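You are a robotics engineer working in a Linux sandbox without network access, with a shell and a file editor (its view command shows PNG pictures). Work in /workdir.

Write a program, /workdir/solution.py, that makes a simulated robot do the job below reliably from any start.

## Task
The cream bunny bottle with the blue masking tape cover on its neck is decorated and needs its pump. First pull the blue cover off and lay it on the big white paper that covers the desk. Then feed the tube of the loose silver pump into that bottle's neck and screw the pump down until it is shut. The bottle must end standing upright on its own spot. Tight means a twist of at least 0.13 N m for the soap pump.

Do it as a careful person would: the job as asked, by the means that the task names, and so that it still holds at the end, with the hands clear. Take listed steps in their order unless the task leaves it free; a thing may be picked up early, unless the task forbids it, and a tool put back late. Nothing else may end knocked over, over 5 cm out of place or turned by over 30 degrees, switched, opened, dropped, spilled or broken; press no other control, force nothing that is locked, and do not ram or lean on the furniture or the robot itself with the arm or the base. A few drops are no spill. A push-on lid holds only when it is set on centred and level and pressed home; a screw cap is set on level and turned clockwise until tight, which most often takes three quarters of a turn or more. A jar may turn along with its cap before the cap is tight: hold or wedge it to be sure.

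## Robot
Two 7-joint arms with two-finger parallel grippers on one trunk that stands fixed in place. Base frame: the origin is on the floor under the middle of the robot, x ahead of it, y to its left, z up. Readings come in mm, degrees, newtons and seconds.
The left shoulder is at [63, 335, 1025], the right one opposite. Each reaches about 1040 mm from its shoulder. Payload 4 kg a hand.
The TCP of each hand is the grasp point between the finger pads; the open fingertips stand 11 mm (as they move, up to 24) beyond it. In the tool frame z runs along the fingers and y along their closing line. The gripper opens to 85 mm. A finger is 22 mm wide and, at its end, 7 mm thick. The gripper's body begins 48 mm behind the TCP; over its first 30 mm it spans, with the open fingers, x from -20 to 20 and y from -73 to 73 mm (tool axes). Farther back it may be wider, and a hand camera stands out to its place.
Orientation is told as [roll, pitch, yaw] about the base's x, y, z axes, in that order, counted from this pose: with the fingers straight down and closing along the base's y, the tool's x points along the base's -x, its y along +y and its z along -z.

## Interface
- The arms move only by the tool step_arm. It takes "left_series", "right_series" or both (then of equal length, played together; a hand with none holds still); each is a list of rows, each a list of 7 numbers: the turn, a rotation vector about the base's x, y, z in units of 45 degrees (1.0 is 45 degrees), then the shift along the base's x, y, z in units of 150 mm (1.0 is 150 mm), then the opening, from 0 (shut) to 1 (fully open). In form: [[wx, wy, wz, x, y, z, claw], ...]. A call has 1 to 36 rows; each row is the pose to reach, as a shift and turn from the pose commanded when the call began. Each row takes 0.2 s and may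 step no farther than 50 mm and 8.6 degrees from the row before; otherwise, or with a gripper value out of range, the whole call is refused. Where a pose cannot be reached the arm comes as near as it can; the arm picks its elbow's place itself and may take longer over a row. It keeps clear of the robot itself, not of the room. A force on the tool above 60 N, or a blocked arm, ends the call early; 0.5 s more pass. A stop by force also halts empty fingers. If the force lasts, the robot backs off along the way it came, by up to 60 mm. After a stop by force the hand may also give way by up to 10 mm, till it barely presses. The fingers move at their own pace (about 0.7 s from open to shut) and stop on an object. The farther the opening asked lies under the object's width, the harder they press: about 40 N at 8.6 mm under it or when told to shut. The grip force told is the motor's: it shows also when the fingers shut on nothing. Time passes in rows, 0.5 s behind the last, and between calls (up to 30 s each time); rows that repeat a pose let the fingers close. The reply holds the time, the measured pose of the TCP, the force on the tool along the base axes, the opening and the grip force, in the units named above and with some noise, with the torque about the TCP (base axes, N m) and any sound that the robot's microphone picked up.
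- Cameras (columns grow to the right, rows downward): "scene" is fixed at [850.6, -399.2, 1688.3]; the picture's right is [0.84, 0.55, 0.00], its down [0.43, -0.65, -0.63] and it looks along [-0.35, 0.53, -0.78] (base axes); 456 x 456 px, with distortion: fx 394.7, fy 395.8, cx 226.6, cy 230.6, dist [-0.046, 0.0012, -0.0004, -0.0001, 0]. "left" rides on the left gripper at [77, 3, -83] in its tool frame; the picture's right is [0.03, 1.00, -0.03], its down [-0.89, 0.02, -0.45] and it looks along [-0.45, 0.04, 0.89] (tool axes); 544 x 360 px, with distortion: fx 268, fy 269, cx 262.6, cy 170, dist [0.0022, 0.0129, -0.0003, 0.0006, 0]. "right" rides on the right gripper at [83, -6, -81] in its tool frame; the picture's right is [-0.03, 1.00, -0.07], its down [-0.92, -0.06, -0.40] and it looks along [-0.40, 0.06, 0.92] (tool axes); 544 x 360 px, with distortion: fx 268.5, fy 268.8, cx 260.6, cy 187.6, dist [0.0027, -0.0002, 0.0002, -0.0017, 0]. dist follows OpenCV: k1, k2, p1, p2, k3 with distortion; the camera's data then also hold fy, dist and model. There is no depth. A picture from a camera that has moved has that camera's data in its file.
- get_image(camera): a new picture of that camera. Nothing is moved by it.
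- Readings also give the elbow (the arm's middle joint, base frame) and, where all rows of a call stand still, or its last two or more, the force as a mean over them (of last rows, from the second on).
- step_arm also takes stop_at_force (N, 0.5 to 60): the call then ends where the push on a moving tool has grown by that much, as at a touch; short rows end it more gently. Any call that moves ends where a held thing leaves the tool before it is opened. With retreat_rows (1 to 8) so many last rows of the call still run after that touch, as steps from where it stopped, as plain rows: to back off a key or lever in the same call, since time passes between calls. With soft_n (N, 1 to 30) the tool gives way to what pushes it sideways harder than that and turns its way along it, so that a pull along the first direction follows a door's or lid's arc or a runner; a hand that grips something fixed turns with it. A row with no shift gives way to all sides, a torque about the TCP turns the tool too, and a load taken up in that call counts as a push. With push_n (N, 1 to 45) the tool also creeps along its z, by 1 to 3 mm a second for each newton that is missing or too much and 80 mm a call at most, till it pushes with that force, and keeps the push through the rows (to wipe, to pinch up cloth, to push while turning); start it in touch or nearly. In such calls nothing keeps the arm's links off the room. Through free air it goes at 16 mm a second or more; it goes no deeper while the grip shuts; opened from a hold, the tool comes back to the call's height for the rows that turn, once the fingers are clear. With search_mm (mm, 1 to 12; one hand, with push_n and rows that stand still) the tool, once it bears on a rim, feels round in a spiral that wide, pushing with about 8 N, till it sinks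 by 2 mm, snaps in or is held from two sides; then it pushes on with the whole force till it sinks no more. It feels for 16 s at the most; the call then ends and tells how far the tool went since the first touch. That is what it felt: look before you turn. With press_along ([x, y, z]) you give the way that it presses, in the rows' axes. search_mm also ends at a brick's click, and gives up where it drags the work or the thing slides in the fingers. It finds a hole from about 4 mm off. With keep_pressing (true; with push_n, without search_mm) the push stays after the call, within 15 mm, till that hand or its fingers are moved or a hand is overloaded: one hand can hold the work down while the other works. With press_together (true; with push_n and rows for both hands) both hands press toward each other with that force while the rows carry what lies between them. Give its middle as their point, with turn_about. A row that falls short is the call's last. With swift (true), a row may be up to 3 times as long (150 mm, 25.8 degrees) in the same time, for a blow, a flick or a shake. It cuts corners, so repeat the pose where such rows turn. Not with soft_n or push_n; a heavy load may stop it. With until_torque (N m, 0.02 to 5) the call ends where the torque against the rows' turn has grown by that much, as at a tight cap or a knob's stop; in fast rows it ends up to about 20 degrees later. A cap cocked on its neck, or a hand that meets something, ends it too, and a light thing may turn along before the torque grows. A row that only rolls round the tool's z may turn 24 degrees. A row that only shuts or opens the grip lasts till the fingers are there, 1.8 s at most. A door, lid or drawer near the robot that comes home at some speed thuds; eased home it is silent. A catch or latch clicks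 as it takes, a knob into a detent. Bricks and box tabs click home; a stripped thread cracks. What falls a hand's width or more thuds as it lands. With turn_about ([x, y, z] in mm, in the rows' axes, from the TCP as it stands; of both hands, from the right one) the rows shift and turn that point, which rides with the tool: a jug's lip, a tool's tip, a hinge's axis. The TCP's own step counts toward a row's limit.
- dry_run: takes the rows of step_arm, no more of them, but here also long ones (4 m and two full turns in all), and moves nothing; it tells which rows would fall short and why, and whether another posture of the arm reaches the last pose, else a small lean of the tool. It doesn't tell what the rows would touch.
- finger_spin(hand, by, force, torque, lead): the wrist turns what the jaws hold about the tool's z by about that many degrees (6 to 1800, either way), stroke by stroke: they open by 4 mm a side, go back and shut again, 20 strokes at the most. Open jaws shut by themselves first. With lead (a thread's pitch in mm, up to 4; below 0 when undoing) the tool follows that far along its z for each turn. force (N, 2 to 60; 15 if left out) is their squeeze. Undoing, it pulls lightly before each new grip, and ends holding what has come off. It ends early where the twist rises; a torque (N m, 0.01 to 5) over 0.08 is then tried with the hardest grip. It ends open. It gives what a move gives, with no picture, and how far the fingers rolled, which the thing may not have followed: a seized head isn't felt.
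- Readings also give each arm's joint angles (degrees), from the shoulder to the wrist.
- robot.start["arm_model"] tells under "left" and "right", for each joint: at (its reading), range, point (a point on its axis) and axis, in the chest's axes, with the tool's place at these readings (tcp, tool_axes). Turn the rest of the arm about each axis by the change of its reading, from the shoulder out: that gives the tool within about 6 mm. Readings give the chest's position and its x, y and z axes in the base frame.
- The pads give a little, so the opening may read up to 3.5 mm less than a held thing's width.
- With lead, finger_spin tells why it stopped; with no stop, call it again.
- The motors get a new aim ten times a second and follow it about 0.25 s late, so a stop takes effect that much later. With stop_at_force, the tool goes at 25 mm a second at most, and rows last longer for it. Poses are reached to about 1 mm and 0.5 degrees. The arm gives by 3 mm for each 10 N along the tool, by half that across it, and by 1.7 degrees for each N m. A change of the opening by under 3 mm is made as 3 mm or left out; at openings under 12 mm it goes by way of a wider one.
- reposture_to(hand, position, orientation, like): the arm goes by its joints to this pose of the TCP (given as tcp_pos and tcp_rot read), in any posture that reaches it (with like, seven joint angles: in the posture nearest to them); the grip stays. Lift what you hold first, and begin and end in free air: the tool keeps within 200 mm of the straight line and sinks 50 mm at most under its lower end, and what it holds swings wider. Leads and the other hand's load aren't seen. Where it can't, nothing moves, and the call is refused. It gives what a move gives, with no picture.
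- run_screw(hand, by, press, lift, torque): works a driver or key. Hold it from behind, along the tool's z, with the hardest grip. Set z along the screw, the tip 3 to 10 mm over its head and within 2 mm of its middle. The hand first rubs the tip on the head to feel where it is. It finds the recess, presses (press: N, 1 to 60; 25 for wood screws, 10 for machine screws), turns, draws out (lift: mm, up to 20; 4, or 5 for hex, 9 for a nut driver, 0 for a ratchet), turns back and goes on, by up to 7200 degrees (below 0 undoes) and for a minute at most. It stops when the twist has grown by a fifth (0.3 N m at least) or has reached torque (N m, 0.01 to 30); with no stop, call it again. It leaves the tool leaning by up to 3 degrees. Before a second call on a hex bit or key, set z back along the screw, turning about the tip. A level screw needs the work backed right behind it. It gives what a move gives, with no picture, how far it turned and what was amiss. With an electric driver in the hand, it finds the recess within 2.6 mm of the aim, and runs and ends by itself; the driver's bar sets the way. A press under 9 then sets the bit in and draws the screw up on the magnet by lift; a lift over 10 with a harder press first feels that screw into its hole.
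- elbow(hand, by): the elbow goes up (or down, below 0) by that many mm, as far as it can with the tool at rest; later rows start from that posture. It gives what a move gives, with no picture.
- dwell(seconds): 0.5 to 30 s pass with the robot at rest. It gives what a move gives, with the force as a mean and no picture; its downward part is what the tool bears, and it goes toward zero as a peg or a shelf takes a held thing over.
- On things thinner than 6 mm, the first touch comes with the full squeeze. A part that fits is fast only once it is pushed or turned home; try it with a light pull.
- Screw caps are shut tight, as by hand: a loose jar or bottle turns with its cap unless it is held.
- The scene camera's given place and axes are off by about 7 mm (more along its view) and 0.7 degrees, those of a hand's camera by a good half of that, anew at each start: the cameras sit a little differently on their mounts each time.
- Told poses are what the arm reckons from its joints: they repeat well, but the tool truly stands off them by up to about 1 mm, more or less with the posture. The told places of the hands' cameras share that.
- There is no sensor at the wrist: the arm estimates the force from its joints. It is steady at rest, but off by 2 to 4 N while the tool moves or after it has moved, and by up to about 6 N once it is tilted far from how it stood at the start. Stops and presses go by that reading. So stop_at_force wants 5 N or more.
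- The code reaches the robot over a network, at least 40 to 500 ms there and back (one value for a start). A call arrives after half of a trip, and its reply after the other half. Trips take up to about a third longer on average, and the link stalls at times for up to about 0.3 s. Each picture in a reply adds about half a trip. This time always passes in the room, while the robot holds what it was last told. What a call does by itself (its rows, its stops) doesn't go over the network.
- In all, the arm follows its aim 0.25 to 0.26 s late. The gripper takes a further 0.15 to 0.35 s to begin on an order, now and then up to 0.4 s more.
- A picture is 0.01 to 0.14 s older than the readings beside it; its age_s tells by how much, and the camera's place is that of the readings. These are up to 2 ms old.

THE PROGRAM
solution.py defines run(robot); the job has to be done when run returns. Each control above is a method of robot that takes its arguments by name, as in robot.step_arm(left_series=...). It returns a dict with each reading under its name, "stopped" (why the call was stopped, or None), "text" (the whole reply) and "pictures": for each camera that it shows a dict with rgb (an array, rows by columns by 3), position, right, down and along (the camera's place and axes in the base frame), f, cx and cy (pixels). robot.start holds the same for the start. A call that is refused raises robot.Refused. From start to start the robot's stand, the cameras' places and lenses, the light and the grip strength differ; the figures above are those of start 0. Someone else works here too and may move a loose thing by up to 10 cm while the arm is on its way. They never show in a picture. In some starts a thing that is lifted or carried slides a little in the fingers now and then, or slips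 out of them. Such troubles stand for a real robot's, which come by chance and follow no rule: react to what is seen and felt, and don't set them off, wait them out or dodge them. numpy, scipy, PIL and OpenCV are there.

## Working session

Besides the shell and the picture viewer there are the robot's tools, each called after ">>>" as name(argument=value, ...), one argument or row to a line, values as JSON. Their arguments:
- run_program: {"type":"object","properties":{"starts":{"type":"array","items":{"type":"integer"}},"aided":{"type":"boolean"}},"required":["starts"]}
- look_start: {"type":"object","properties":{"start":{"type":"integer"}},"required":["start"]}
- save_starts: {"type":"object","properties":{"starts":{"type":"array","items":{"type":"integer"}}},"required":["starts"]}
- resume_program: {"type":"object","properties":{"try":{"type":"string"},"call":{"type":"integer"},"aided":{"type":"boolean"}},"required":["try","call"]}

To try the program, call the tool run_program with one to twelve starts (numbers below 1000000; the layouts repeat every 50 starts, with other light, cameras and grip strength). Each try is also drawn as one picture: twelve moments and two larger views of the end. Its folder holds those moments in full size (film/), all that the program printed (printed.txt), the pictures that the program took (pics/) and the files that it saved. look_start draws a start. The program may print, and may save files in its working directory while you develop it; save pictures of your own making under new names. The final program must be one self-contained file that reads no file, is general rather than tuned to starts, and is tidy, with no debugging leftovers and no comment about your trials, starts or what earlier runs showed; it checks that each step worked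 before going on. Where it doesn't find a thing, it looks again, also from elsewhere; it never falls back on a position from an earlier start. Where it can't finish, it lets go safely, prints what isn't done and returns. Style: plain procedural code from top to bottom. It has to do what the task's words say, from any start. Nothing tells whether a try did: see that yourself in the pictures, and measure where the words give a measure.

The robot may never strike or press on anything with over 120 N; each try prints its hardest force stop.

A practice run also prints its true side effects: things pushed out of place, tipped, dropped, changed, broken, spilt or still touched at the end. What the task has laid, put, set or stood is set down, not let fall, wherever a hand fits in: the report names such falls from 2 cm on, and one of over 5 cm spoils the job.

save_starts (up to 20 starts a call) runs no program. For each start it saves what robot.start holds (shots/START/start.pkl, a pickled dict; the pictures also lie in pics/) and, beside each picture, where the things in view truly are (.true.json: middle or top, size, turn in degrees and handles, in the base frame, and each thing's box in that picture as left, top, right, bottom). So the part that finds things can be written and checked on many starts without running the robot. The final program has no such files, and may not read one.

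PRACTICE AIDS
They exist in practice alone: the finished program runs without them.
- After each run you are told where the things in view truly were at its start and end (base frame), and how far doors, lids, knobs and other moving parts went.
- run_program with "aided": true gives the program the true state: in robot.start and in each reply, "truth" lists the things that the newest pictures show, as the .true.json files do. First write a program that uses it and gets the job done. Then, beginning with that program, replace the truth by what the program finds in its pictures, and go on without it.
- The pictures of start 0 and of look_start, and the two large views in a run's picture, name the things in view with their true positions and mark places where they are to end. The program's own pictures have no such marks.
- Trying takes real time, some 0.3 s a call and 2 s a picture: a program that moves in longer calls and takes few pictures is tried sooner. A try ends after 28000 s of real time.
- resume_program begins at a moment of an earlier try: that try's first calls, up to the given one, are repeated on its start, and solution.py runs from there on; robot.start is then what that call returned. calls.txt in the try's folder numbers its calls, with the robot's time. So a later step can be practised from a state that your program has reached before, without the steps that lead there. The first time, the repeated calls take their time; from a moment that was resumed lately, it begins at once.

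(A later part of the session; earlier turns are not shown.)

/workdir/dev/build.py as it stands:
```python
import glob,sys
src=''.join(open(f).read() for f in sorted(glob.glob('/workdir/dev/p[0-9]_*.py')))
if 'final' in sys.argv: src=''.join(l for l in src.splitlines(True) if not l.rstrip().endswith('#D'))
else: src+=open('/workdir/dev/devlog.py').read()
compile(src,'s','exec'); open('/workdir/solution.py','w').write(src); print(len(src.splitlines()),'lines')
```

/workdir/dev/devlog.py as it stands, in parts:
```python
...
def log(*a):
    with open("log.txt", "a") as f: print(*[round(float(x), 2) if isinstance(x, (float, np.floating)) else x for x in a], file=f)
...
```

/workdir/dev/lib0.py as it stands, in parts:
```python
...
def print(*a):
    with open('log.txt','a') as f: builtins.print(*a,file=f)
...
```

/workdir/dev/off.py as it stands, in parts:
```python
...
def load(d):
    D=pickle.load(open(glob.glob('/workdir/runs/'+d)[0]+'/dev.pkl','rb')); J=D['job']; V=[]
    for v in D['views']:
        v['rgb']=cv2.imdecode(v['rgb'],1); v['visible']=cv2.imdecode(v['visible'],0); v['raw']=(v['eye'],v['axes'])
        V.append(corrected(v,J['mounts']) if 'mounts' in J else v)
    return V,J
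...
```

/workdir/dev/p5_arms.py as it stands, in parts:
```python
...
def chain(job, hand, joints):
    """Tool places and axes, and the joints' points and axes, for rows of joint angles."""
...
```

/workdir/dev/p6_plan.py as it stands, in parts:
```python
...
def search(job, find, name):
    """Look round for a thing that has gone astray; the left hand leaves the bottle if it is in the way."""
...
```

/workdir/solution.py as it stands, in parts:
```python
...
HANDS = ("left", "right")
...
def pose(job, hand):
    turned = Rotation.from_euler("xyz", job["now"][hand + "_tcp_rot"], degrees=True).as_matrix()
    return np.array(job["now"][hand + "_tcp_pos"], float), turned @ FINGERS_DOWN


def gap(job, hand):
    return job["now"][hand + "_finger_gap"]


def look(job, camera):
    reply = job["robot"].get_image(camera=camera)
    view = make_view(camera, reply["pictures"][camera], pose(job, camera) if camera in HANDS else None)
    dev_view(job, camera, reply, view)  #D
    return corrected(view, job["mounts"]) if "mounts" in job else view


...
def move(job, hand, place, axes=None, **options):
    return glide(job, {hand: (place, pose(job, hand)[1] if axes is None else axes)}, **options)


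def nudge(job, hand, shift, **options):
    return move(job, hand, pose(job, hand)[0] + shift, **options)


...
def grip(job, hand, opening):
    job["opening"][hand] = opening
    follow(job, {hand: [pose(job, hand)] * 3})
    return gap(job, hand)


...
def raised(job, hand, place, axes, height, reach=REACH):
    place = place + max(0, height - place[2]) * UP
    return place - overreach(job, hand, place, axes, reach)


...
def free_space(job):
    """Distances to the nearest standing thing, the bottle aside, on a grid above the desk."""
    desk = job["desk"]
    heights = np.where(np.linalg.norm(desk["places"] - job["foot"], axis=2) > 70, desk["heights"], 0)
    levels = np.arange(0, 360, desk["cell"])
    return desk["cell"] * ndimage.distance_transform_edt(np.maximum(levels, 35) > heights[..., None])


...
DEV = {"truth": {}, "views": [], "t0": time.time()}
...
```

```bash
cd /workdir && cat dev/devlog.py; cat dev/sum.py; cat dev/brief.sh; cat dev/sub.py; ls runs | tail -15
```

```text
import sys, pickle, traceback, time
DEV = {"truth": {}, "views": [], "t0": time.time()}
np.set_printoptions(precision=2, suppress=True, linewidth=250)
def log(*a):
    with open("log.txt", "a") as f: print(*[round(float(x), 2) if isinstance(x, (float, np.floating)) else x for x in a], file=f)
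def dev_truth(r):
    t = r.get("truth") or []
    if isinstance(t, dict): t = t.get("things", [])
    for x in t: DEV["truth"][x["name"]] = x
def dev_start(job): dev_truth(job["now"])
def dev_view(job, camera, reply, view):
    dev_truth(reply)
    log("  view", len(DEV["views"]), camera)
    DEV["views"].append(dict(view, rgb=cv2.imencode(".png", view["rgb"])[1], visible=cv2.imencode(".png", view["visible"])[1], truth=dict(DEV["truth"]), tool=pose(job, "right"), gap=gap(job, "right"), held=job.get("held"), where=traceback.extract_stack()[-3].name))
def dev_step(job, hands, like=None):
    r = job["now"]; dev_truth(r); T = DEV["truth"]
    for h in hands:
        p, R = pose(job, h)
        log("   ", h[0], r["t"], p - job.get("foot", 0), "az %.1f pt %.1f" % (bearing(R[:, 2]), -np.degrees(np.arcsin(R[2, 2]))), "F", r[h + "_force"], "M", r[h + "_wrist_torque"][2], "gap", r[h + "_finger_gap"], "q", np.round(r[h + "_joint angles"]).astype(int), "" if like is None else np.round(like).astype(int))
    for l in r["text"].split("\n"):
        if l and not l.startswith(("t:", "left_", "right_", "chest", "right joints allow", "left joints allow")): log("      !", l[:300])
def dev_size():
    return DEV["truth"]["soap dispenser bottle"]["size"][2] / 145
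def dev_pump(c, A):
    T = DEV["truth"]
    if "soap pump plunger" not in T or "soap pump" not in T: return ""
    a = -unit(T["soap pump plunger"]["axis"]); t = np.array(T["soap pump"]["centre"]) + 52.2 * dev_size() * a
    b = T["soap dispenser bottle"]
    return "| err %s axis err %s yaw %s tilt %s h %.1f pl %s btilt %s byaw %s" % (c - t, np.degrees(A[:, 2] - a), T["soap pump"]["yaw"], T["soap pump"]["tilt"], (t[2] - b["foot_top_z"][0]) / dev_size(), T["soap pump plunger"]["now"], b["tilt"], b["yaw"])
def dev_mouth(m):
    b = DEV["truth"].get("soap dispenser bottle")
    return "" if not b else "| err %s tilt %s" % (m - [*b["centre"][:2], b["centre"][2] + b["size"][2] / 2], b["tilt"])
def dev_survey(job, views):
    log("survey", job["foot"], job["size"], job["pump"][0] - job["foot"], dev_mouth(job["foot"] + 145 * job["size"] * UP), dev_pump(*job["pump"]), time.time() - DEV["t0"])
def dev_twist(job):
    out = []
    for _ in range(3):
        job["now"] = job["robot"].dwell(seconds=0.5); out.append([twist(job, h) for h in HANDS])
    log("    twist L,R", np.array(out).T.ravel(), job["now"]["left_force"], job["now"]["right_force"])
def dev_crash():
    print(traceback.format_exc()[-600:])
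def dev_end(job):
    log("end", job["now"]["t"], time.time() - DEV["t0"])
    pickle.dump({"views": DEV["views"], "job": {k: v for k, v in job.items() if k not in ("robot", "space", "now")}}, open("dev.pkl", "wb"))
import sys,re,numpy as np
num=lambda s:[float(x) for x in re.findall(r'-?\d+\.?\d*(?:e-?\d+)?',s.replace('np.float64',''))]
for d in sys.argv[1:]:
    L=open(d+'/log.txt').read().split('\n'); g=lambda k:[l for l in L if l.startswith(k)]
    out=[d.split('/')[-1]]
    try:
        s=g('survey'); out.append('n%d s%.2f'%(len(s),num(s[0])[3]))
        if 'err' in s[0]: out.append('e%s'%num(s[0].split('err')[1])[:3])
        out.append('L%s'%[int(num(l)[0]) for l in g('left')]); out.append('C%d'%num(g('cover (')[0])[0]); out.append('spot%s'%[int(x) for x in num(g('spot')[0])[:3]])
        out.append('str%s'%[int(x) for x in num(g('stroke')[0])[:2]]); m=num(g('mouth')[-1]); out.append('mouth%s'%m[3:7]); out.append('pick%s'%[int(num(l)[0]) for l in g('pick')])
        out.append('seen%.2f/%.2f'%(min(num(l)[3] for l in g('pump seen')),min(num(l)[4] for l in g('pump seen'))))
        H=np.array([num(l)[:9] for l in g('held [')]); out.append('slide%.1f sup%.2f'%(np.linalg.norm(H[:,:3]-H[:,3:6],axis=1).max(),H[:,6:].max(1).min()))
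        out.append('off%s'%[num(l)[0] for l in g('tube off')]); out.append('dep%s'%[round(num(l)[2],1) for l in g('depth')])
        S=np.array([num(l)[:6] for l in g('standing')]); out.append('st%.2f/%.2f z%.1f'%(S[:,3].min(),S[:,4].min(),S[-1,2]))
        K=np.array([num(l) for l in g('STROKE')]); out.append('lag%d T%s'%((K[:,2]-K[:,1]).max(),[x for x in K[:,0].tolist() if x]))
        l=g('standing')[-1]
        if 'btilt' in l: out.append('h%s'%num(l.split(' h ')[1])[0]); out.append('maxtilt%d'%max(num(x.split('btilt')[1])[0] for x in L if 'btilt' in x))
    except Exception as e: out.append('?'+repr(e))
    print(*[o.replace(', ',',') for o in out])
    for l in L:
        if l.startswith(('TROUBLE','REFUSED','search','lost')) or ('!' in l and re.search('heard: (?!pop)|blocked|left the|short|60 N',l)): print('     ',re.sub(' +',' ',l)[:130])
#!/bin/bash
for d in "$@"; do echo "== $d"; grep -E "^(survey|left|cover \(|spot|stroke|mouth|pick|held |tube|depth|STROKE|TROUBLE|REFUSED|search|lost|end)|! (heard: [^p]|stopped.*(blocked|left the))" $d/log.txt | grep -v "held before" | sed -e 's/np.float64//g' -e 's/ pl -0.0//' -e 's/  */ /g' | cut -c1-175; done
def sub(f,*pairs):
    s=open(f).read()
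    for a,b in zip(pairs[::2],pairs[1::2]):
        assert a in s,(f,a); s=s.replace(a,b)
    open(f,'w').write(s)
def between(f,a,b,new):
    s=open(f).read(); i=s.index(a); j=s.index(b,i) if b else len(s); open(f,'w').write(s[:i]+new+s[j:])
018_start33
018_start40
018_start49
019_start52
019_start53
019_start54
019_start55
019_start56
019_start57
019_start58
019_start59
019_start61
019_start62
019_start63
019_start90
```

View /workdir/start0/pics/000_scene.png

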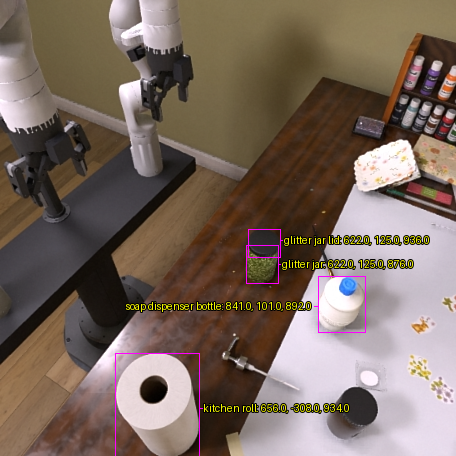

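```bash
cd /workdir && cat > dev/c1.py <<'E'
import pickle,glob,numpy as np,sys
for d in sorted(glob.glob('runs/01[4-9]_*')):
    try: D=pickle.load(open(d+'/dev.pkl','rb'))
    except Exception as e: continue
    last={}
    out=[]
    for i,v in enumerate(D['views']):
        for n,t in v['truth'].items():
            if 'centre' not in t: continue
            c=np.array(t['centre'])
            if n in last and np.linalg.norm(c-last[n])>6 and not (n.startswith('soap pump') and v['where'] in('measure_held_pump','seat_collar','measure_standing_pump')) and not 'cover' in n:
                out.append((i,v['where'],n,np.round(c-last[n]).tolist()))
            last[n]=c
    print(d,out)
E
python3 dev/c1.py | cut -c1-300; ls runs/019_start57
```

```text
runs/014_start0 []
runs/014_start1 [(35, 'screw_pump', 'soap pump plunger', [-4.0, -7.0, 0.0]), (36, 'screw_pump', 'soap pump plunger', [-14.0, 5.0, -1.0]), (37, 'screw_pump', 'soap pump plunger', [2.0, 7.0, -1.0]), (38, 'screw_pump', 'soap pump plunger', [7.0, 4.0, 0.0]), (39, 'screw_pump', 'soap pump plunger', [7.0,
runs/014_start14 [(19, 'move_cover', 'soap dispenser bottle', [24.0, -35.0, 1.0])]
runs/014_start40 []
runs/018_start0 []
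runs/018_start10 []
runs/018_start14 []
runs/018_start24 [(14, 'look_round', 'soap pump plunger', [201.0, -645.0, 153.0]), (16, 'look_round', 'soap pump plunger', [-201.0, 645.0, -153.0])]
runs/018_start28 []
runs/018_start33 []
runs/018_start40 [(38, 'measure_standing_pump', 'soap dispenser bottle', [7.0, -11.0, 4.0])]
runs/018_start49 [(14, 'look_round', 'soap pump plunger', [233.0, -639.0, 155.0]), (16, 'look_round', 'soap pump plunger', [-233.0, 639.0, -155.0])]
runs/019_start52 []
runs/019_start53 []
runs/019_start54 []
runs/019_start55 []
runs/019_start56 []
runs/019_start57 [(40, 'measure_standing_pump', 'soap dispenser bottle', [8.0, 8.0, 0.0])]
runs/019_start58 []
runs/019_start59 []
runs/019_start61 []
runs/019_start62 [(14, 'look_round', 'soap pump plunger', [225.0, -641.0, 155.0]), (16, 'look_round', 'soap pump plunger', [-225.0, 641.0, -155.0])]
runs/019_start63 []
runs/019_start90 []
calls.txt
dev.pkl
film
film.png
log.txt
pics
printed.txt
solution.py
```

```bash
cd /workdir && grep -n "STROKE" runs/019_start57/log.txt | tail -1; tail -32 runs/019_start57/log.txt | cut -c1-220; grep -E "^    l " runs/019_start57/log.txt | sed -n '18,34p' | cut -c1-200; grep survey runs/019_start57/log.txt
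```

```text
232:STROKE 0.85 360.92 362.8
turned 358.34 -1.01 0.02 [7.7, -7.0, -3.0] 23.2
    r 343.8 [-11.18  -5.97 146.02] az 28.9 pt 20.1 F [-0.3, 2.7, -0.6] M -0.09 gap 31.6 q [  67   80   70   82 -157   38   94] 
      ! stopped in row 4 (right hand): the torque grew by the amount asked; the commanded pose is now the measured one
turned 360.15 -0.7 -0.13 [5.9, -8.7, -1.3] 22.7
    r 345.0 [-13.08  -4.37 145.92] az 26.3 pt 20.3 F [-2.4, 0.2, -1.3] M 0.75 gap 31.6 q [  68   80   70   82 -157   33   93] 
turned 362.8 -1.75 0.74 [9.0, -5.7, -2.0] 23.3
twists [0.75 1.74 0.69 1.71 0.36 1.36 0.69 1.36]
    r 351.0 [-12.08  -4.97 145.92] az 24.7 pt 20.2 F [-0.7, 2.0, -0.9] M -0.13 gap 45.6 q [  69   80   69   81 -157   31   92] 
twists [-0.16  0.63 -0.17  0.64 -0.16  0.65 -0.16  0.63]
    r 356.4 [-12.08  -4.97 145.82] az 24.8 pt 20.2 F [-0.6, 2.0, -0.8] M -0.14 gap 45.6 q [  69   80   69   81 -157   31   92] 
    r 358.0 [-71.58 -33.87 162.62] az 24.8 pt 19.7 F [-1.3, 0.7, -1.0] M -0.02 gap 45.6 q [  76   78   73   97 -160   39   95] 
    r 360.6 [-31.68 -72.87 162.52] az 66.2 pt 20.2 F [1.2, 1.7, -1.8] M 0.24 gap 45.6 q [  42   80   72   74 -145   89  105] 
  view 39 right
standing [-2.7  -0.19 -4.55] 0.55 0.88 -1.88 | err [-0.33  0.69 -0.05] axis err [ 0.26  0.34 -0.  ] yaw 73.0 tilt 0 h 138.6 pl -0.0 btilt 0 byaw -90.0
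STROKE 0.85 360.92 362.8
    l 362.6 [-2.78 11.23 20.42] az -81.4 pt 23.9 F [6.1, -7.1, -2.7] M -0.73 gap 85.2 q [ -8  88   0  33 -69  78 118] 
    l 364.0 [-8.88 51.73 39.02] az -81.4 pt 24.0 F [8.2, -6.6, -3.5] M -1.17 gap 85.2 q [-12  86   0  34 -68  81 119] 
    l 365.4 [ -9.18  52.23 189.72] az -81.4 pt 24.2 F [6.0, -6.4, -3.5] M -0.72 gap 85.2 q [-12  71   1  40 -67  85 110] 
    l 366.7 [-32.38  47.03 330.32] az -81.4 pt 24.1 F [6.2, -4.7, -4.8] M -0.84 gap 85.2 q [-12  58  -1  41 -65  89 100] 
  view 40 right
standing [ 3.74  5.25 -1.11] 0.59 0.88 1.55 | err [-1.88 -1.87  3.38] axis err [-0.18 -0.19 -0.  ] yaw 72.0 tilt 0 h 138.6 pl -0.0 btilt 0 byaw -91.0
    r 368.8 [-31.48 -72.67 163.02] az 66.0 pt 20.1 F [2.2, 1.2, -1.7] M 0.39 gap 54.8 q [  43   80   72   75 -145   89  106] 
    r 370.1 [ -48.68 -110.67  178.82] az 66.1 pt 20.1 F [1.9, 1.8, -3.0] M 0.4 gap 54.8 q [  42   78   73   81 -143   96  108] 
    r 370.9 [ -48.58 -111.27  189.62] az 66.1 pt 20.2 F [0.7, 2.3, -2.5] M 0.16 gap 54.8 q [  42   78   74   81 -143   96  106] 
    r 372.3 [ -48.78 -111.57  330.92] az 66.1 pt 20.3 F [0.3, 2.2, -2.5] M 0.12 gap 54.8 q [  42   66   82   76 -134   96   95] 
    r 373.4 [ -48.78 -111.77  329.62] az 66.1 pt 20.2 F [-0.6, 2.0, -2.6] M -0.02 gap 54.8 q [  42   66   81   76 -134   96   95] 
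    r 377.8 [-298.48 -175.87  493.22] az 102.6 pt 37.9 F [3.0, 2.0, -1.3] M 0.6 gap 54.8 q [ 21  25  26  64 -62 103  23] [ 31  28  41  79 -66 100  38]
    r 381.8 [-488.58 -389.67  492.92] az -1.1 pt 84.8 F [-0.2, 1.7, 1.8] M 0.02 gap 54.8 q [ 19 -10  -1  82   2 103 -20] [ 20 -10   0  81   2 104 -20]
    l 383.0 [-32.08  47.03 330.12] az -81.4 pt 23.9 F [6.1, -6.9, -4.0] M -0.79 gap 85.2 q [-12  58  -1  41 -65  89 100] 
    l 387.2 [-268.98   -8.07  493.12] az -99.5 pt 58.2 F [3.8, -3.7, -2.1] M -0.47 gap 85.2 q [  4  26   0  47 -33 107  33] [  4  24   0  61 -32  96  40]
    l 390.6 [-488.68  110.63  493.22] az -2.4 pt 85.0 F [0.4, -1.9, -2.2] M 0.02 gap 85.2 q [ 19 -10  -1  82   1 104 -19] [ 20 -10   0  81   2 104 -20]
end 390.6 540.7
    l 122.5 [-1.38  9.93 21.22] az -80.2 pt 23.9 F [6.9, -7.7, -1.0] M -0.81 gap 85.2 q [ -8  87   0  36 -70  76 119] 
    l 124.3 [-1.48  9.93 22.02] az -80.0 pt 23.9 F [6.9, -6.5, 0.2] M -0.92 gap 64.8 q [ -8  86   0  36 -70  76 120] 
    l 362.6 [-2.78 11.23 20.42] az -81.4 pt 23.9 F [6.1, -7.1, -2.7] M -0.73 gap 85.2 q [ -8  88   0  33 -69  78 118] 
    l 364.0 [-8.88 51.73 39.02] az -81.4 pt 24.0 F [8.2, -6.6, -3.5] M -1.17 gap 85.2 q [-12  86   0  34 -68  81 119] 
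    l 365.4 [ -9.18  52.23 189.72] az -81.4 pt 24.2 F [6.0, -6.4, -3.5] M -0.72 gap 85.2 q [-12  71   1  40 -67  85 110] 
    l 366.7 [-32.38  47.03 330.32] az -81.4 pt 24.1 F [6.2, -4.7, -4.8] M -0.84 gap 85.2 q [-12  58  -1  41 -65  89 100] 
    l 383.0 [-32.08  47.03 330.12] az -81.4 pt 23.9 F [6.1, -6.9, -4.0] M -0.79 gap 85.2 q [-12  58  -1  41 -65  89 100] 
    l 387.2 [-268.98   -8.07  493.12] az -99.5 pt 58.2 F [3.8, -3.7, -2.1] M -0.47 gap 85.2 q [  4  26   0  47 -33 107  33] [  4  24   0  61 -32  96  40]
    l 390.6 [-488.68  110.63  493.22] az -2.4 pt 85.0 F [0.4, -1.9, -2.2] M 0.02 gap 85.2 q [ 19 -10  -1  82   1 104 -19] [ 20 -10   0  81   2 104 -20]
survey [788.68 139.27 736.38] 1.01 [-117.25 -197.73   15.39] | err [-1.32  0.27  1.22] tilt 0 | err [-2.41  0.86  1.72] axis err [-0.12  1.08 -0.  ] yaw -88.0 tilt 89 h 15.0 pl -0.0 btilt 0 byaw -88.0 115.6
```

```bash
cd /workdir && ls runs/019_start57/pics | tail -4; ls runs/019_start57/film; cat dev/tile.py; python3 - <<'E'
import pickle,numpy as np
D=pickle.load(open('/workdir/runs/019_start57/dev.pkl','rb'));j=D['job'];A=j['pump'][1];print(np.degrees(np.arctan2(A[1,0],A[0,0])),j['left azimuth'])
import glob
for d in sorted(glob.glob('/workdir/runs/01[89]*')):
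    j=pickle.load(open(d+'/dev.pkl','rb'))['job'];A=j['pump'][1];print(d[-12:],round((np.degrees(np.arctan2(A[1,0],A[0,0]))-j['left azimuth'])%360-180),end='; ')
E
```

```text
207_right.json
207_right.png
213_right.json
213_right.png
00_0s.png
01_18s.png
02_41s.png
03_70s.png
04_110s.png
05_136s.png
06_162s.png
07_194s.png
08_233s.png
09_295s.png
10_347s.png
11_391s.png
import sys,cv2,numpy as np,os
def tile(fs,cols,scale,out='/workdir/dev/t.png',labels=None):
    ims=[]
    for i,f in enumerate(fs):
        im=cv2.imread(f) if isinstance(f,str) else f
        im=cv2.resize(im,None,fx=scale,fy=scale,interpolation=cv2.INTER_CUBIC if scale>1 else cv2.INTER_AREA)
        lab=labels[i] if labels else ('/'.join(f.split('/')[-3::2]) if isinstance(f,str) else '')
        cv2.putText(im,lab,(3,14),0,0.45,(0,255,255),1); ims.append(im)
    H=max(i.shape[0] for i in ims);W=max(i.shape[1] for i in ims)
    rows=(len(ims)+cols-1)//cols
    o=np.zeros((rows*H,cols*W,3),np.uint8)
    for k,i in enumerate(ims): o[k//cols*H:k//cols*H+i.shape[0],k%cols*W:k%cols*W+i.shape[1]]=i
    cv2.imwrite(out,o)
if __name__=='__main__': tile(sys.argv[3:],int(sys.argv[1]),float(sys.argv[2]))
-18.070809417596916 -80.0
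s/018_start0 -114; /018_start10 -88; /018_start14 -122; /018_start24 -122; /018_start28 -101; /018_start33 -126; /018_start40 -172; /018_start49 -128; /019_start52 -101; /019_start53 -111; /019_start54 -123; /019_start55 -102; /019_start56 -141; /019_start57 -118; /019_start58 -116; /019_start59 -143; /019_start61 -114; /019_start62 -124; /019_start63 -119; /019_start90 -123; 
```

```bash
cd /workdir && python3 dev/tile.py 2 1.5 runs/019_start57/pics/207_right.png runs/019_start57/pics/213_right.png runs/019_start57/film/10_347s.png runs/019_start57/film/11_391s.png; tail -22 runs/019_start57/calls.txt | cut -c1-200
```

```text
170 353.1 s dwell
171 354.2 s dwell
172 355.3 s dwell
173 356.4 s step_arm
174 358.0 s step_arm
175 360.6 s step_arm
176 360.6 s get_image
177 362.6 s step_arm
178 364.0 s step_arm
179 365.4 s step_arm
180 366.7 s step_arm
181 366.8 s get_image
182 368.8 s step_arm
183 370.1 s step_arm
184 370.9 s step_arm
185 372.3 s step_arm
186 373.4 s step_arm
187 377.8 s reposture_to
188 381.8 s reposture_to
189 383.0 s step_arm
190 387.2 s reposture_to
191 390.6 s reposture_to
```

View /workdir/dev/t.png

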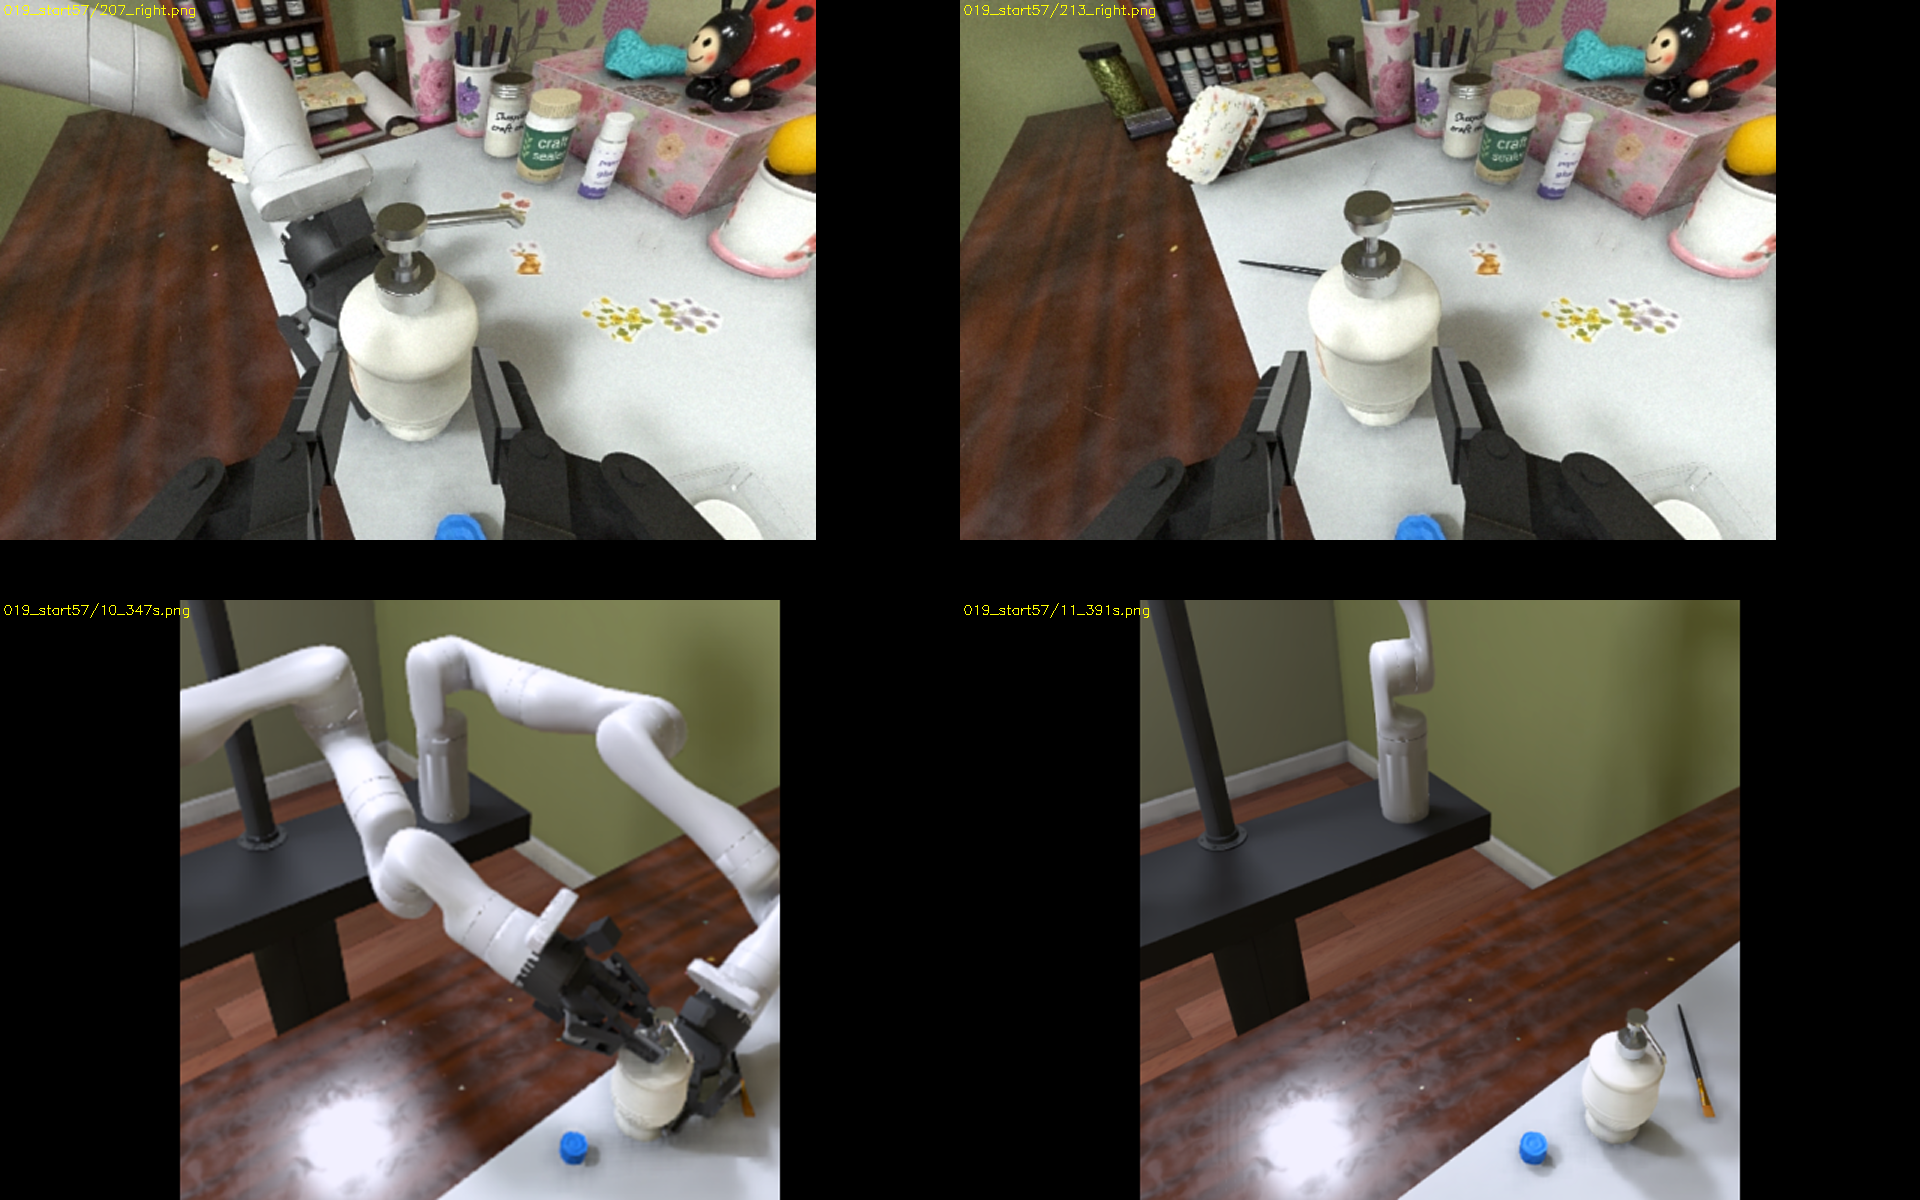

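```bash
cd /workdir && python3 dev/build.py && cat >> solution.py <<'E'

def load_job(robot, d):
    job = pickle.load(open('/workdir/runs/%s/dev.pkl' % d, 'rb'))['job']
    job.update(robot=robot, now=robot.dwell(seconds=0.5)); job["space"] = free_space(job)
    job["opening"] = {"left": 0, "right": gap(job, "right")}
    return job
def run(robot):
    job = load_job(robot, '019_start57')
    def show(w):
        look(job, "right"); b = DEV["truth"]["soap dispenser bottle"]; print(w, b["centre"], b["tilt"], b["yaw"], pose(job, "left")[0] - job["foot"], gap(job, "left"))
    show("start")
    grip(job, "left", 85); show("open")
    nudge(job, "left", -45 * pose(job, "left")[1][:, 2], pace=12); show("back")
    move(job, "left", raised(job, "left", *pose(job, "left"), job["foot"][2] + 190)); show("up")
E
```

```text
1284 lines
```

>>> resume_program(
  try="019_start57",
  call=176,
  aided=true,
)

```text
start 57: the program ran to its end; ended at 367 s after 8 calls; force stops 0; side effects: none; picture: runs/020_start57/film.png
truly, at the start (base frame, mm): soap dispenser bottle middle [790.0, 139.0, 808.0], turned -88.0 degrees; soap pump plunger middle [637.0, -55.0, 749.0], slid to -0.0 (shut 0.0, open 12.0); masking tape cover middle [790.0, 139.0, 875.0], turned -88.0 degrees; soap pump middle [726.0, -53.0, 749.0], turned -88.0 degrees
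truly, at the end (base frame, mm): soap dispenser bottle middle [796.0, 146.0, 808.0], turned -88.0 degrees; soap pump plunger middle [804.0, 144.0, 911.0], slid to -0.0 (shut 0.0, open 12.0); soap pump middle [796.0, 146.0, 822.0], turned 75.0 degrees; masking tape cover middle [772.0, 43.0, 745.0], turned -97.0 degrees; wood stain jar lid middle [913.0, 300.0, 840.0], turned 77.0 degrees; flat paintbrush middle [789.0, 300.0, 739.0], turned -39.0 degrees; wood stain jar middle [913.0, 300.0, 789.0], turned 77.0 degrees; glue dish middle [918.0, -10.0, 745.0], turned -13.0 degrees; bunny cut-out middle [973.0, 234.0, 735.0], its own corners [[947.0, 215.0, 735.0], [967.0, 205.0, 735.0], [997.0, 250.0, 735.0], [965.0, 257.0, 735.0]], 100% lying open; yellow flower cut-out middle [989.0, 132.0, 735.0], its own corners [[970.0, 113.0, 735.0], [1009.0, 112.0, 735.0], [1012.0, 137.0, 735.0], [969.0, 152.0, 735.0]], 100% lying open; lilac flower cut-out middle [1044.0, 109.0, 735.0], its own corners [[1021.0, 97.0, 735.0], [1056.0, 87.0, 735.0], [1065.0, 120.0, 735.0], [1031.0, 137.0, 735.0]], 100% lying open; pink flower cut-out middle [1020.0, 325.0, 735.0], its own corners [[994.0, 310.0, 735.0], [1027.0, 302.0, 735.0], [1034.0, 351.0, 735.0], [1020.0, 355.0, 735.0]], 100% lying open; acrylic block middle [1092.0, 190.0, 741.0], turned 29.0 degrees; sealer jar lid middle [1091.0, 367.0, 834.0], turned -25.0 degrees; glue bottle cap middle [1118.0, 296.0, 822.0], turned -23.0 degrees; cotton swab middle [937.0, 467.0, 738.0], turned -39.0 degrees
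truly, parts that move: soap pump plunger slides from 0 (shut) to 12 (open) mm: -0 at the start, -0 to -0 on the way, -0 at the end; butterfly box lid turns from 0 (shut) to 100 (open) degrees: -0 at the start, -0 to -0 on the way, -0 at the end
start [788.0, 138.0, 808.0] 0 -90.0 [-2.98 10.93 20.32] 61.6
open [796.0, 146.0, 808.0] 0 -90.0 [-2.98 10.93 20.42] 85.2
back [796.0, 146.0, 808.0] 0 -88.0 [-8.68 51.83 39.52] 85.2
up [796.0, 146.0, 808.0] 0 -88.0 [ -9.38  51.73 189.82] 85.2
```

```bash
cd /workdir && cat >> dev/devlog.py <<'E'
def load_job(robot, d):
    job = pickle.load(open('/workdir/runs/%s/dev.pkl' % d, 'rb'))['job']
    job.update(robot=robot, now=robot.dwell(seconds=0.5)); job["space"] = free_space(job)
    job["opening"] = {h: 0 if job["now"][h + "_gripper_force"] > 5 else gap(job, h) for h in HANDS}
    return job
E
python3 dev/build.py && cat >> solution.py <<'E'

def run(robot):
    job = load_job(robot, '019_start57')
    def show(w):
        look(job, "right"); look(job, "left"); b = DEV["truth"]["soap dispenser bottle"]; print(w, b["centre"], b["tilt"], b["yaw"], pose(job, "left")[0] - job["foot"], gap(job, "left"), job["now"]["left_force"])
    show("start")
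    for o in (66, 70, 74, 78, 85):
        grip(job, "left", o); show("open")
E
```

```text
1289 lines
```

>>> resume_program(
  try="019_start57",
  call=176,
  aided=true,
)

```text
start 57: the program ran to its end; ended at 370 s after 18 calls; force stops 0; side effects: the hand isn't clear of dispenser; picture: runs/021_start57/film.png
truly, at the start (base frame, mm): soap dispenser bottle middle [790.0, 139.0, 808.0], turned -88.0 degrees; soap pump plunger middle [637.0, -55.0, 749.0], slid to -0.0 (shut 0.0, open 12.0); masking tape cover middle [790.0, 139.0, 875.0], turned -88.0 degrees; soap pump middle [726.0, -53.0, 749.0], turned -88.0 degrees
truly, at the end (base frame, mm): soap dispenser bottle middle [790.0, 140.0, 808.0], turned -91.0 degrees; soap pump plunger middle [798.0, 137.0, 911.0], slid to -0.0 (shut 0.0, open 12.0); soap pump middle [790.0, 140.0, 822.0], turned 73.0 degrees; masking tape cover middle [772.0, 43.0, 745.0], turned -97.0 degrees; flat paintbrush middle [789.0, 300.0, 739.0], turned -39.0 degrees; wood stain jar middle [913.0, 300.0, 789.0], turned 77.0 degrees; bunny cut-out middle [973.0, 234.0, 735.0], its own corners [[947.0, 215.0, 735.0], [967.0, 205.0, 735.0], [997.0, 250.0, 735.0], [965.0, 257.0, 735.0]], 100% lying open; yellow flower cut-out middle [989.0, 132.0, 735.0], its own corners [[970.0, 113.0, 735.0], [1009.0, 112.0, 735.0], [1012.0, 137.0, 735.0], [969.0, 152.0, 735.0]], 100% lying open; glue dish middle [918.0, -10.0, 745.0], turned -13.0 degrees; wood stain jar lid middle [913.0, 300.0, 840.0], turned 77.0 degrees; lilac flower cut-out middle [1044.0, 109.0, 735.0], its own corners [[1021.0, 97.0, 735.0], [1056.0, 87.0, 735.0], [1065.0, 120.0, 735.0], [1031.0, 137.0, 735.0]], 100% lying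 open; pink flower cut-out middle [1020.0, 325.0, 735.0], its own corners [[994.0, 310.0, 735.0], [1027.0, 302.0, 735.0], [1034.0, 351.0, 735.0], [1020.0, 355.0, 735.0]], 100% lying open; acrylic block middle [1092.0, 190.0, 741.0], turned 29.0 degrees; cotton swab middle [937.0, 467.0, 738.0], turned -39.0 degrees; glue bottle middle [1118.0, 296.0, 779.0], turned -23.0 degrees; glue bottle cap middle [1118.0, 296.0, 822.0], turned -23.0 degrees
truly, parts that move: soap pump plunger slides from 0 (shut) to 12 (open) mm: -0 at the start, -0 to -0 on the way, -0 at the end
start [788.0, 138.0, 808.0] 0 -90.0 [-2.88 10.93 20.22] 61.6 [5.5, -7.4, -1.8]
open [790.0, 140.0, 808.0] 0 -91.0 [-2.78 10.93 20.22] 66.4 [7.1, -7.6, -3.0]
open [790.0, 140.0, 808.0] 0 -91.0 [-2.78 10.93 20.32] 70.4 [6.5, -7.7, -2.4]
open [790.0, 140.0, 808.0] 0 -91.0 [-2.78 10.93 20.22] 74.4 [6.6, -7.8, -2.3]
open [790.0, 140.0, 808.0] 0 -91.0 [-2.78 10.93 20.22] 78.4 [6.6, -7.6, -2.4]
open [790.0, 140.0, 808.0] 0 -91.0 [-2.78 10.93 20.22] 85.2 [6.6, -7.8, -2.4]
```

```bash
cd /workdir; python3 dev/build.py; cat > dev/c2.py <<'E'
import sys,re,glob,pickle,numpy as np
sys.path.insert(0,'/workdir'); import solution as S
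from scipy import ndimage
for d in sys.argv[1:]:
    j=pickle.load(open(d+'/dev.pkl','rb'))['job']; sp=S.free_space(j); out=[d[-11:],'z%d'%j['foot'][2]]
    for h in S.HANDS:
        Q=[];T=[]
        for l in open(d+'/log.txt'):
            if l.startswith('    '+h[0]+' '):
                Q.append([float(x) for x in re.search(r'q \[([^\]]*)\]',l).group(1).split()]);T.append(float(l.split()[1]))
        Q=np.array(Q);P=S.chain(j,h,Q)[2]
        pts=P[:,3,None]+np.linspace(0,1,12)[:,None]*(P[:,5]-P[:,3])[:,None]
        c=(pts-j['desk']['corner'])/4; over=np.maximum(c[...,2]-89,0)*4; c[...,2]=np.minimum(c[...,2],89)
        cl=ndimage.map_coordinates(sp,np.moveaxis(c,-1,0),order=1,cval=300)+over*.7
        k=np.unravel_index(cl.argmin(),cl.shape)
        out+=[h[0],'clear %d at t%d s%d'%(cl.min()-45,T[k[0]],k[1]),'elbow min %d'%(P[:,3,2].min()-j['foot'][2])]
    print(*out)
E
python3 dev/c2.py runs/018_* runs/019_*
```

```text
1289 lines
/018_start0 z812 l clear 65 at t400 s11 elbow min 234 r clear 104 at t232 s11 elbow min 330
018_start10 z782 l clear 95 at t139 s8 elbow min 286 r clear 178 at t174 s11 elbow min 366
018_start14 z711 l clear 48 at t515 s11 elbow min 387 r clear 122 at t178 s11 elbow min 394
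018_start24 z697 l clear 57 at t382 s11 elbow min 313 r clear 75 at t234 s11 elbow min 321
018_start28 z812 l clear 59 at t417 s11 elbow min 328 r clear 157 at t375 s11 elbow min 339
018_start33 z707 l clear 54 at t467 s11 elbow min 354 r clear 83 at t421 s11 elbow min 395
018_start40 z795 l clear 64 at t129 s10 elbow min 251 r clear 13 at t297 s4 elbow min 356
018_start49 z701 l clear 38 at t483 s11 elbow min 375 r clear 119 at t280 s11 elbow min 331
019_start52 z725 l clear 31 at t418 s9 elbow min 306 r clear 215 at t285 s11 elbow min 403
019_start53 z743 l clear 49 at t128 s11 elbow min 318 r clear 255 at t267 s4 elbow min 341
019_start54 z729 l clear 26 at t122 s11 elbow min 280 r clear 37 at t289 s11 elbow min 303
019_start55 z738 l clear 42 at t397 s11 elbow min 345 r clear 153 at t355 s11 elbow min 362
019_start56 z729 l clear 28 at t468 s11 elbow min 287 r clear 39 at t322 s11 elbow min 318
019_start57 z736 l clear 34 at t364 s11 elbow min 302 r clear 148 at t232 s11 elbow min 326
019_start58 z787 l clear 53 at t411 s11 elbow min 339 r clear 146 at t325 s11 elbow min 361
019_start59 z695 l clear 54 at t451 s11 elbow min 388 r clear 79 at t292 s11 elbow min 315
019_start61 z744 l clear 55 at t493 s11 elbow min 389 r clear 132 at t316 s11 elbow min 364
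019_start62 z716 l clear 44 at t384 s11 elbow min 359 r clear 97 at t247 s11 elbow min 228
019_start63 z804 l clear 72 at t413 s11 elbow min 329 r clear 177 at t167 s11 elbow min 372
019_start90 z793 l clear 40 at t538 s11 elbow min 253 r clear 10 at t328 s11 elbow min 456
```

```bash
cd /workdir && cat > dev/c3.py <<'E'
import sys,re,glob,pickle,numpy as np
sys.path.insert(0,'/workdir'); import solution as S
for d in sys.argv[1:]:
    j=pickle.load(open(d+'/dev.pkl','rb'))['job']; print(d,j['foot'].round(),j['stroke']); on=False; row=[]
    for l in open(d+'/log.txt'):
        if l.startswith('depth'): on=True
        if on and l.startswith('    r '):
            q=np.array([[float(x) for x in re.search(r'q \[([^\]]*)\]',l).group(1).split()]]); e=S.chain(j,'right',q)[2][0,3]
            row.append((int(e[2]-j['foot'][2]),int(q[0,2])))
        if on and l.startswith('STROKE'): print('  start',row[0],'min',min(row),'end',row[-1],q[0].astype(int),e.round()); row=[]
E
python3 dev/c3.py runs/019_start62 runs/018_start40 runs/019_start59 runs/019_start57
```

```text
runs/019_start62 [781.  26. 717.] (71.0, 17.0)
  start (432, -14) min (228, 87) end (345, 74) [  30   84   74   72 -144  104  111] [ 428. -129. 1063.]
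  start (360, 70) min (353, 69) end (375, 66) [  28   80   66   72 -137  101  115] [ 431. -143. 1092.]
  start (353, 65) min (353, 65) end (368, 67) [  28   81   67   72 -138  101  115] [ 432. -143. 1085.]
  start (353, 65) min (353, 65) end (360, 69) [  29   82   69   72 -139  102  114] [ 430. -136. 1077.]
  start (346, 67) min (346, 67) end (368, 68) [  29   81   68   72 -139  102  114] [ 429. -136. 1085.]
runs/018_start40 [786.  73. 796.] (76.0, 28.0)
  start (408, -12) min (408, -12) end (417, 24) [ 16  63  24  58 -99  75 113] [ 423. -232. 1213.]
  start (417, 24) min (398, 23) end (417, 25) [ 16  63  25  57 -99  75 113] [ 423. -232. 1213.]
runs/019_start59 [813. 201. 696.] (67.0, 22.0)
  start (389, -20) min (330, 76) end (330, 76) [  43   89   76   61 -153   80   99] [ 375.  -51. 1026.]
  start (337, 78) min (322, 79) end (337, 74) [  43   88   74   61 -152   80  100] [ 375.  -50. 1033.]
  start (315, 74) min (315, 74) end (330, 77) [  43   89   77   60 -154   81   98] [ 375.  -51. 1026.]
  start (323, 72) min (323, 72) end (330, 76) [  42   89   76   60 -153   81   99] [ 380.  -56. 1026.]
  start (323, 73) min (315, 73) end (337, 75) [  42   88   75   60 -152   80   99] [ 379.  -56. 1033.]
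  start (315, 74) min (315, 74) end (330, 75) [  42   89   75   60 -153   80  100] [ 380.  -56. 1026.]
  start (315, 74) min (315, 73) end (337, 74) [  42   88   74   60 -152   80   99] [ 379.  -56. 1033.]
runs/019_start57 [789. 139. 736.] (66.0, 12.0)
  start (434, -18) min (362, 65) end (362, 71) [  43   79   71   75 -144   89  106] [ 370.  -54. 1099.]
  start (355, 72) min (333, 70) end (348, 74) [  43   81   74   75 -147   90  104] [ 371.  -53. 1085.]
  start (326, 74) min (326, 74) end (362, 70) [  43   79   70   75 -144   89  106] [ 369.  -54. 1099.]
  start (333, 70) min (333, 70) end (355, 72) [  43   80   72   75 -145   89  105] [ 370.  -54. 1092.]
  start (333, 70) min (333, 70) end (355, 72) [  42   80   72   74 -145   89  105] [ 375.  -59. 1092.]
```

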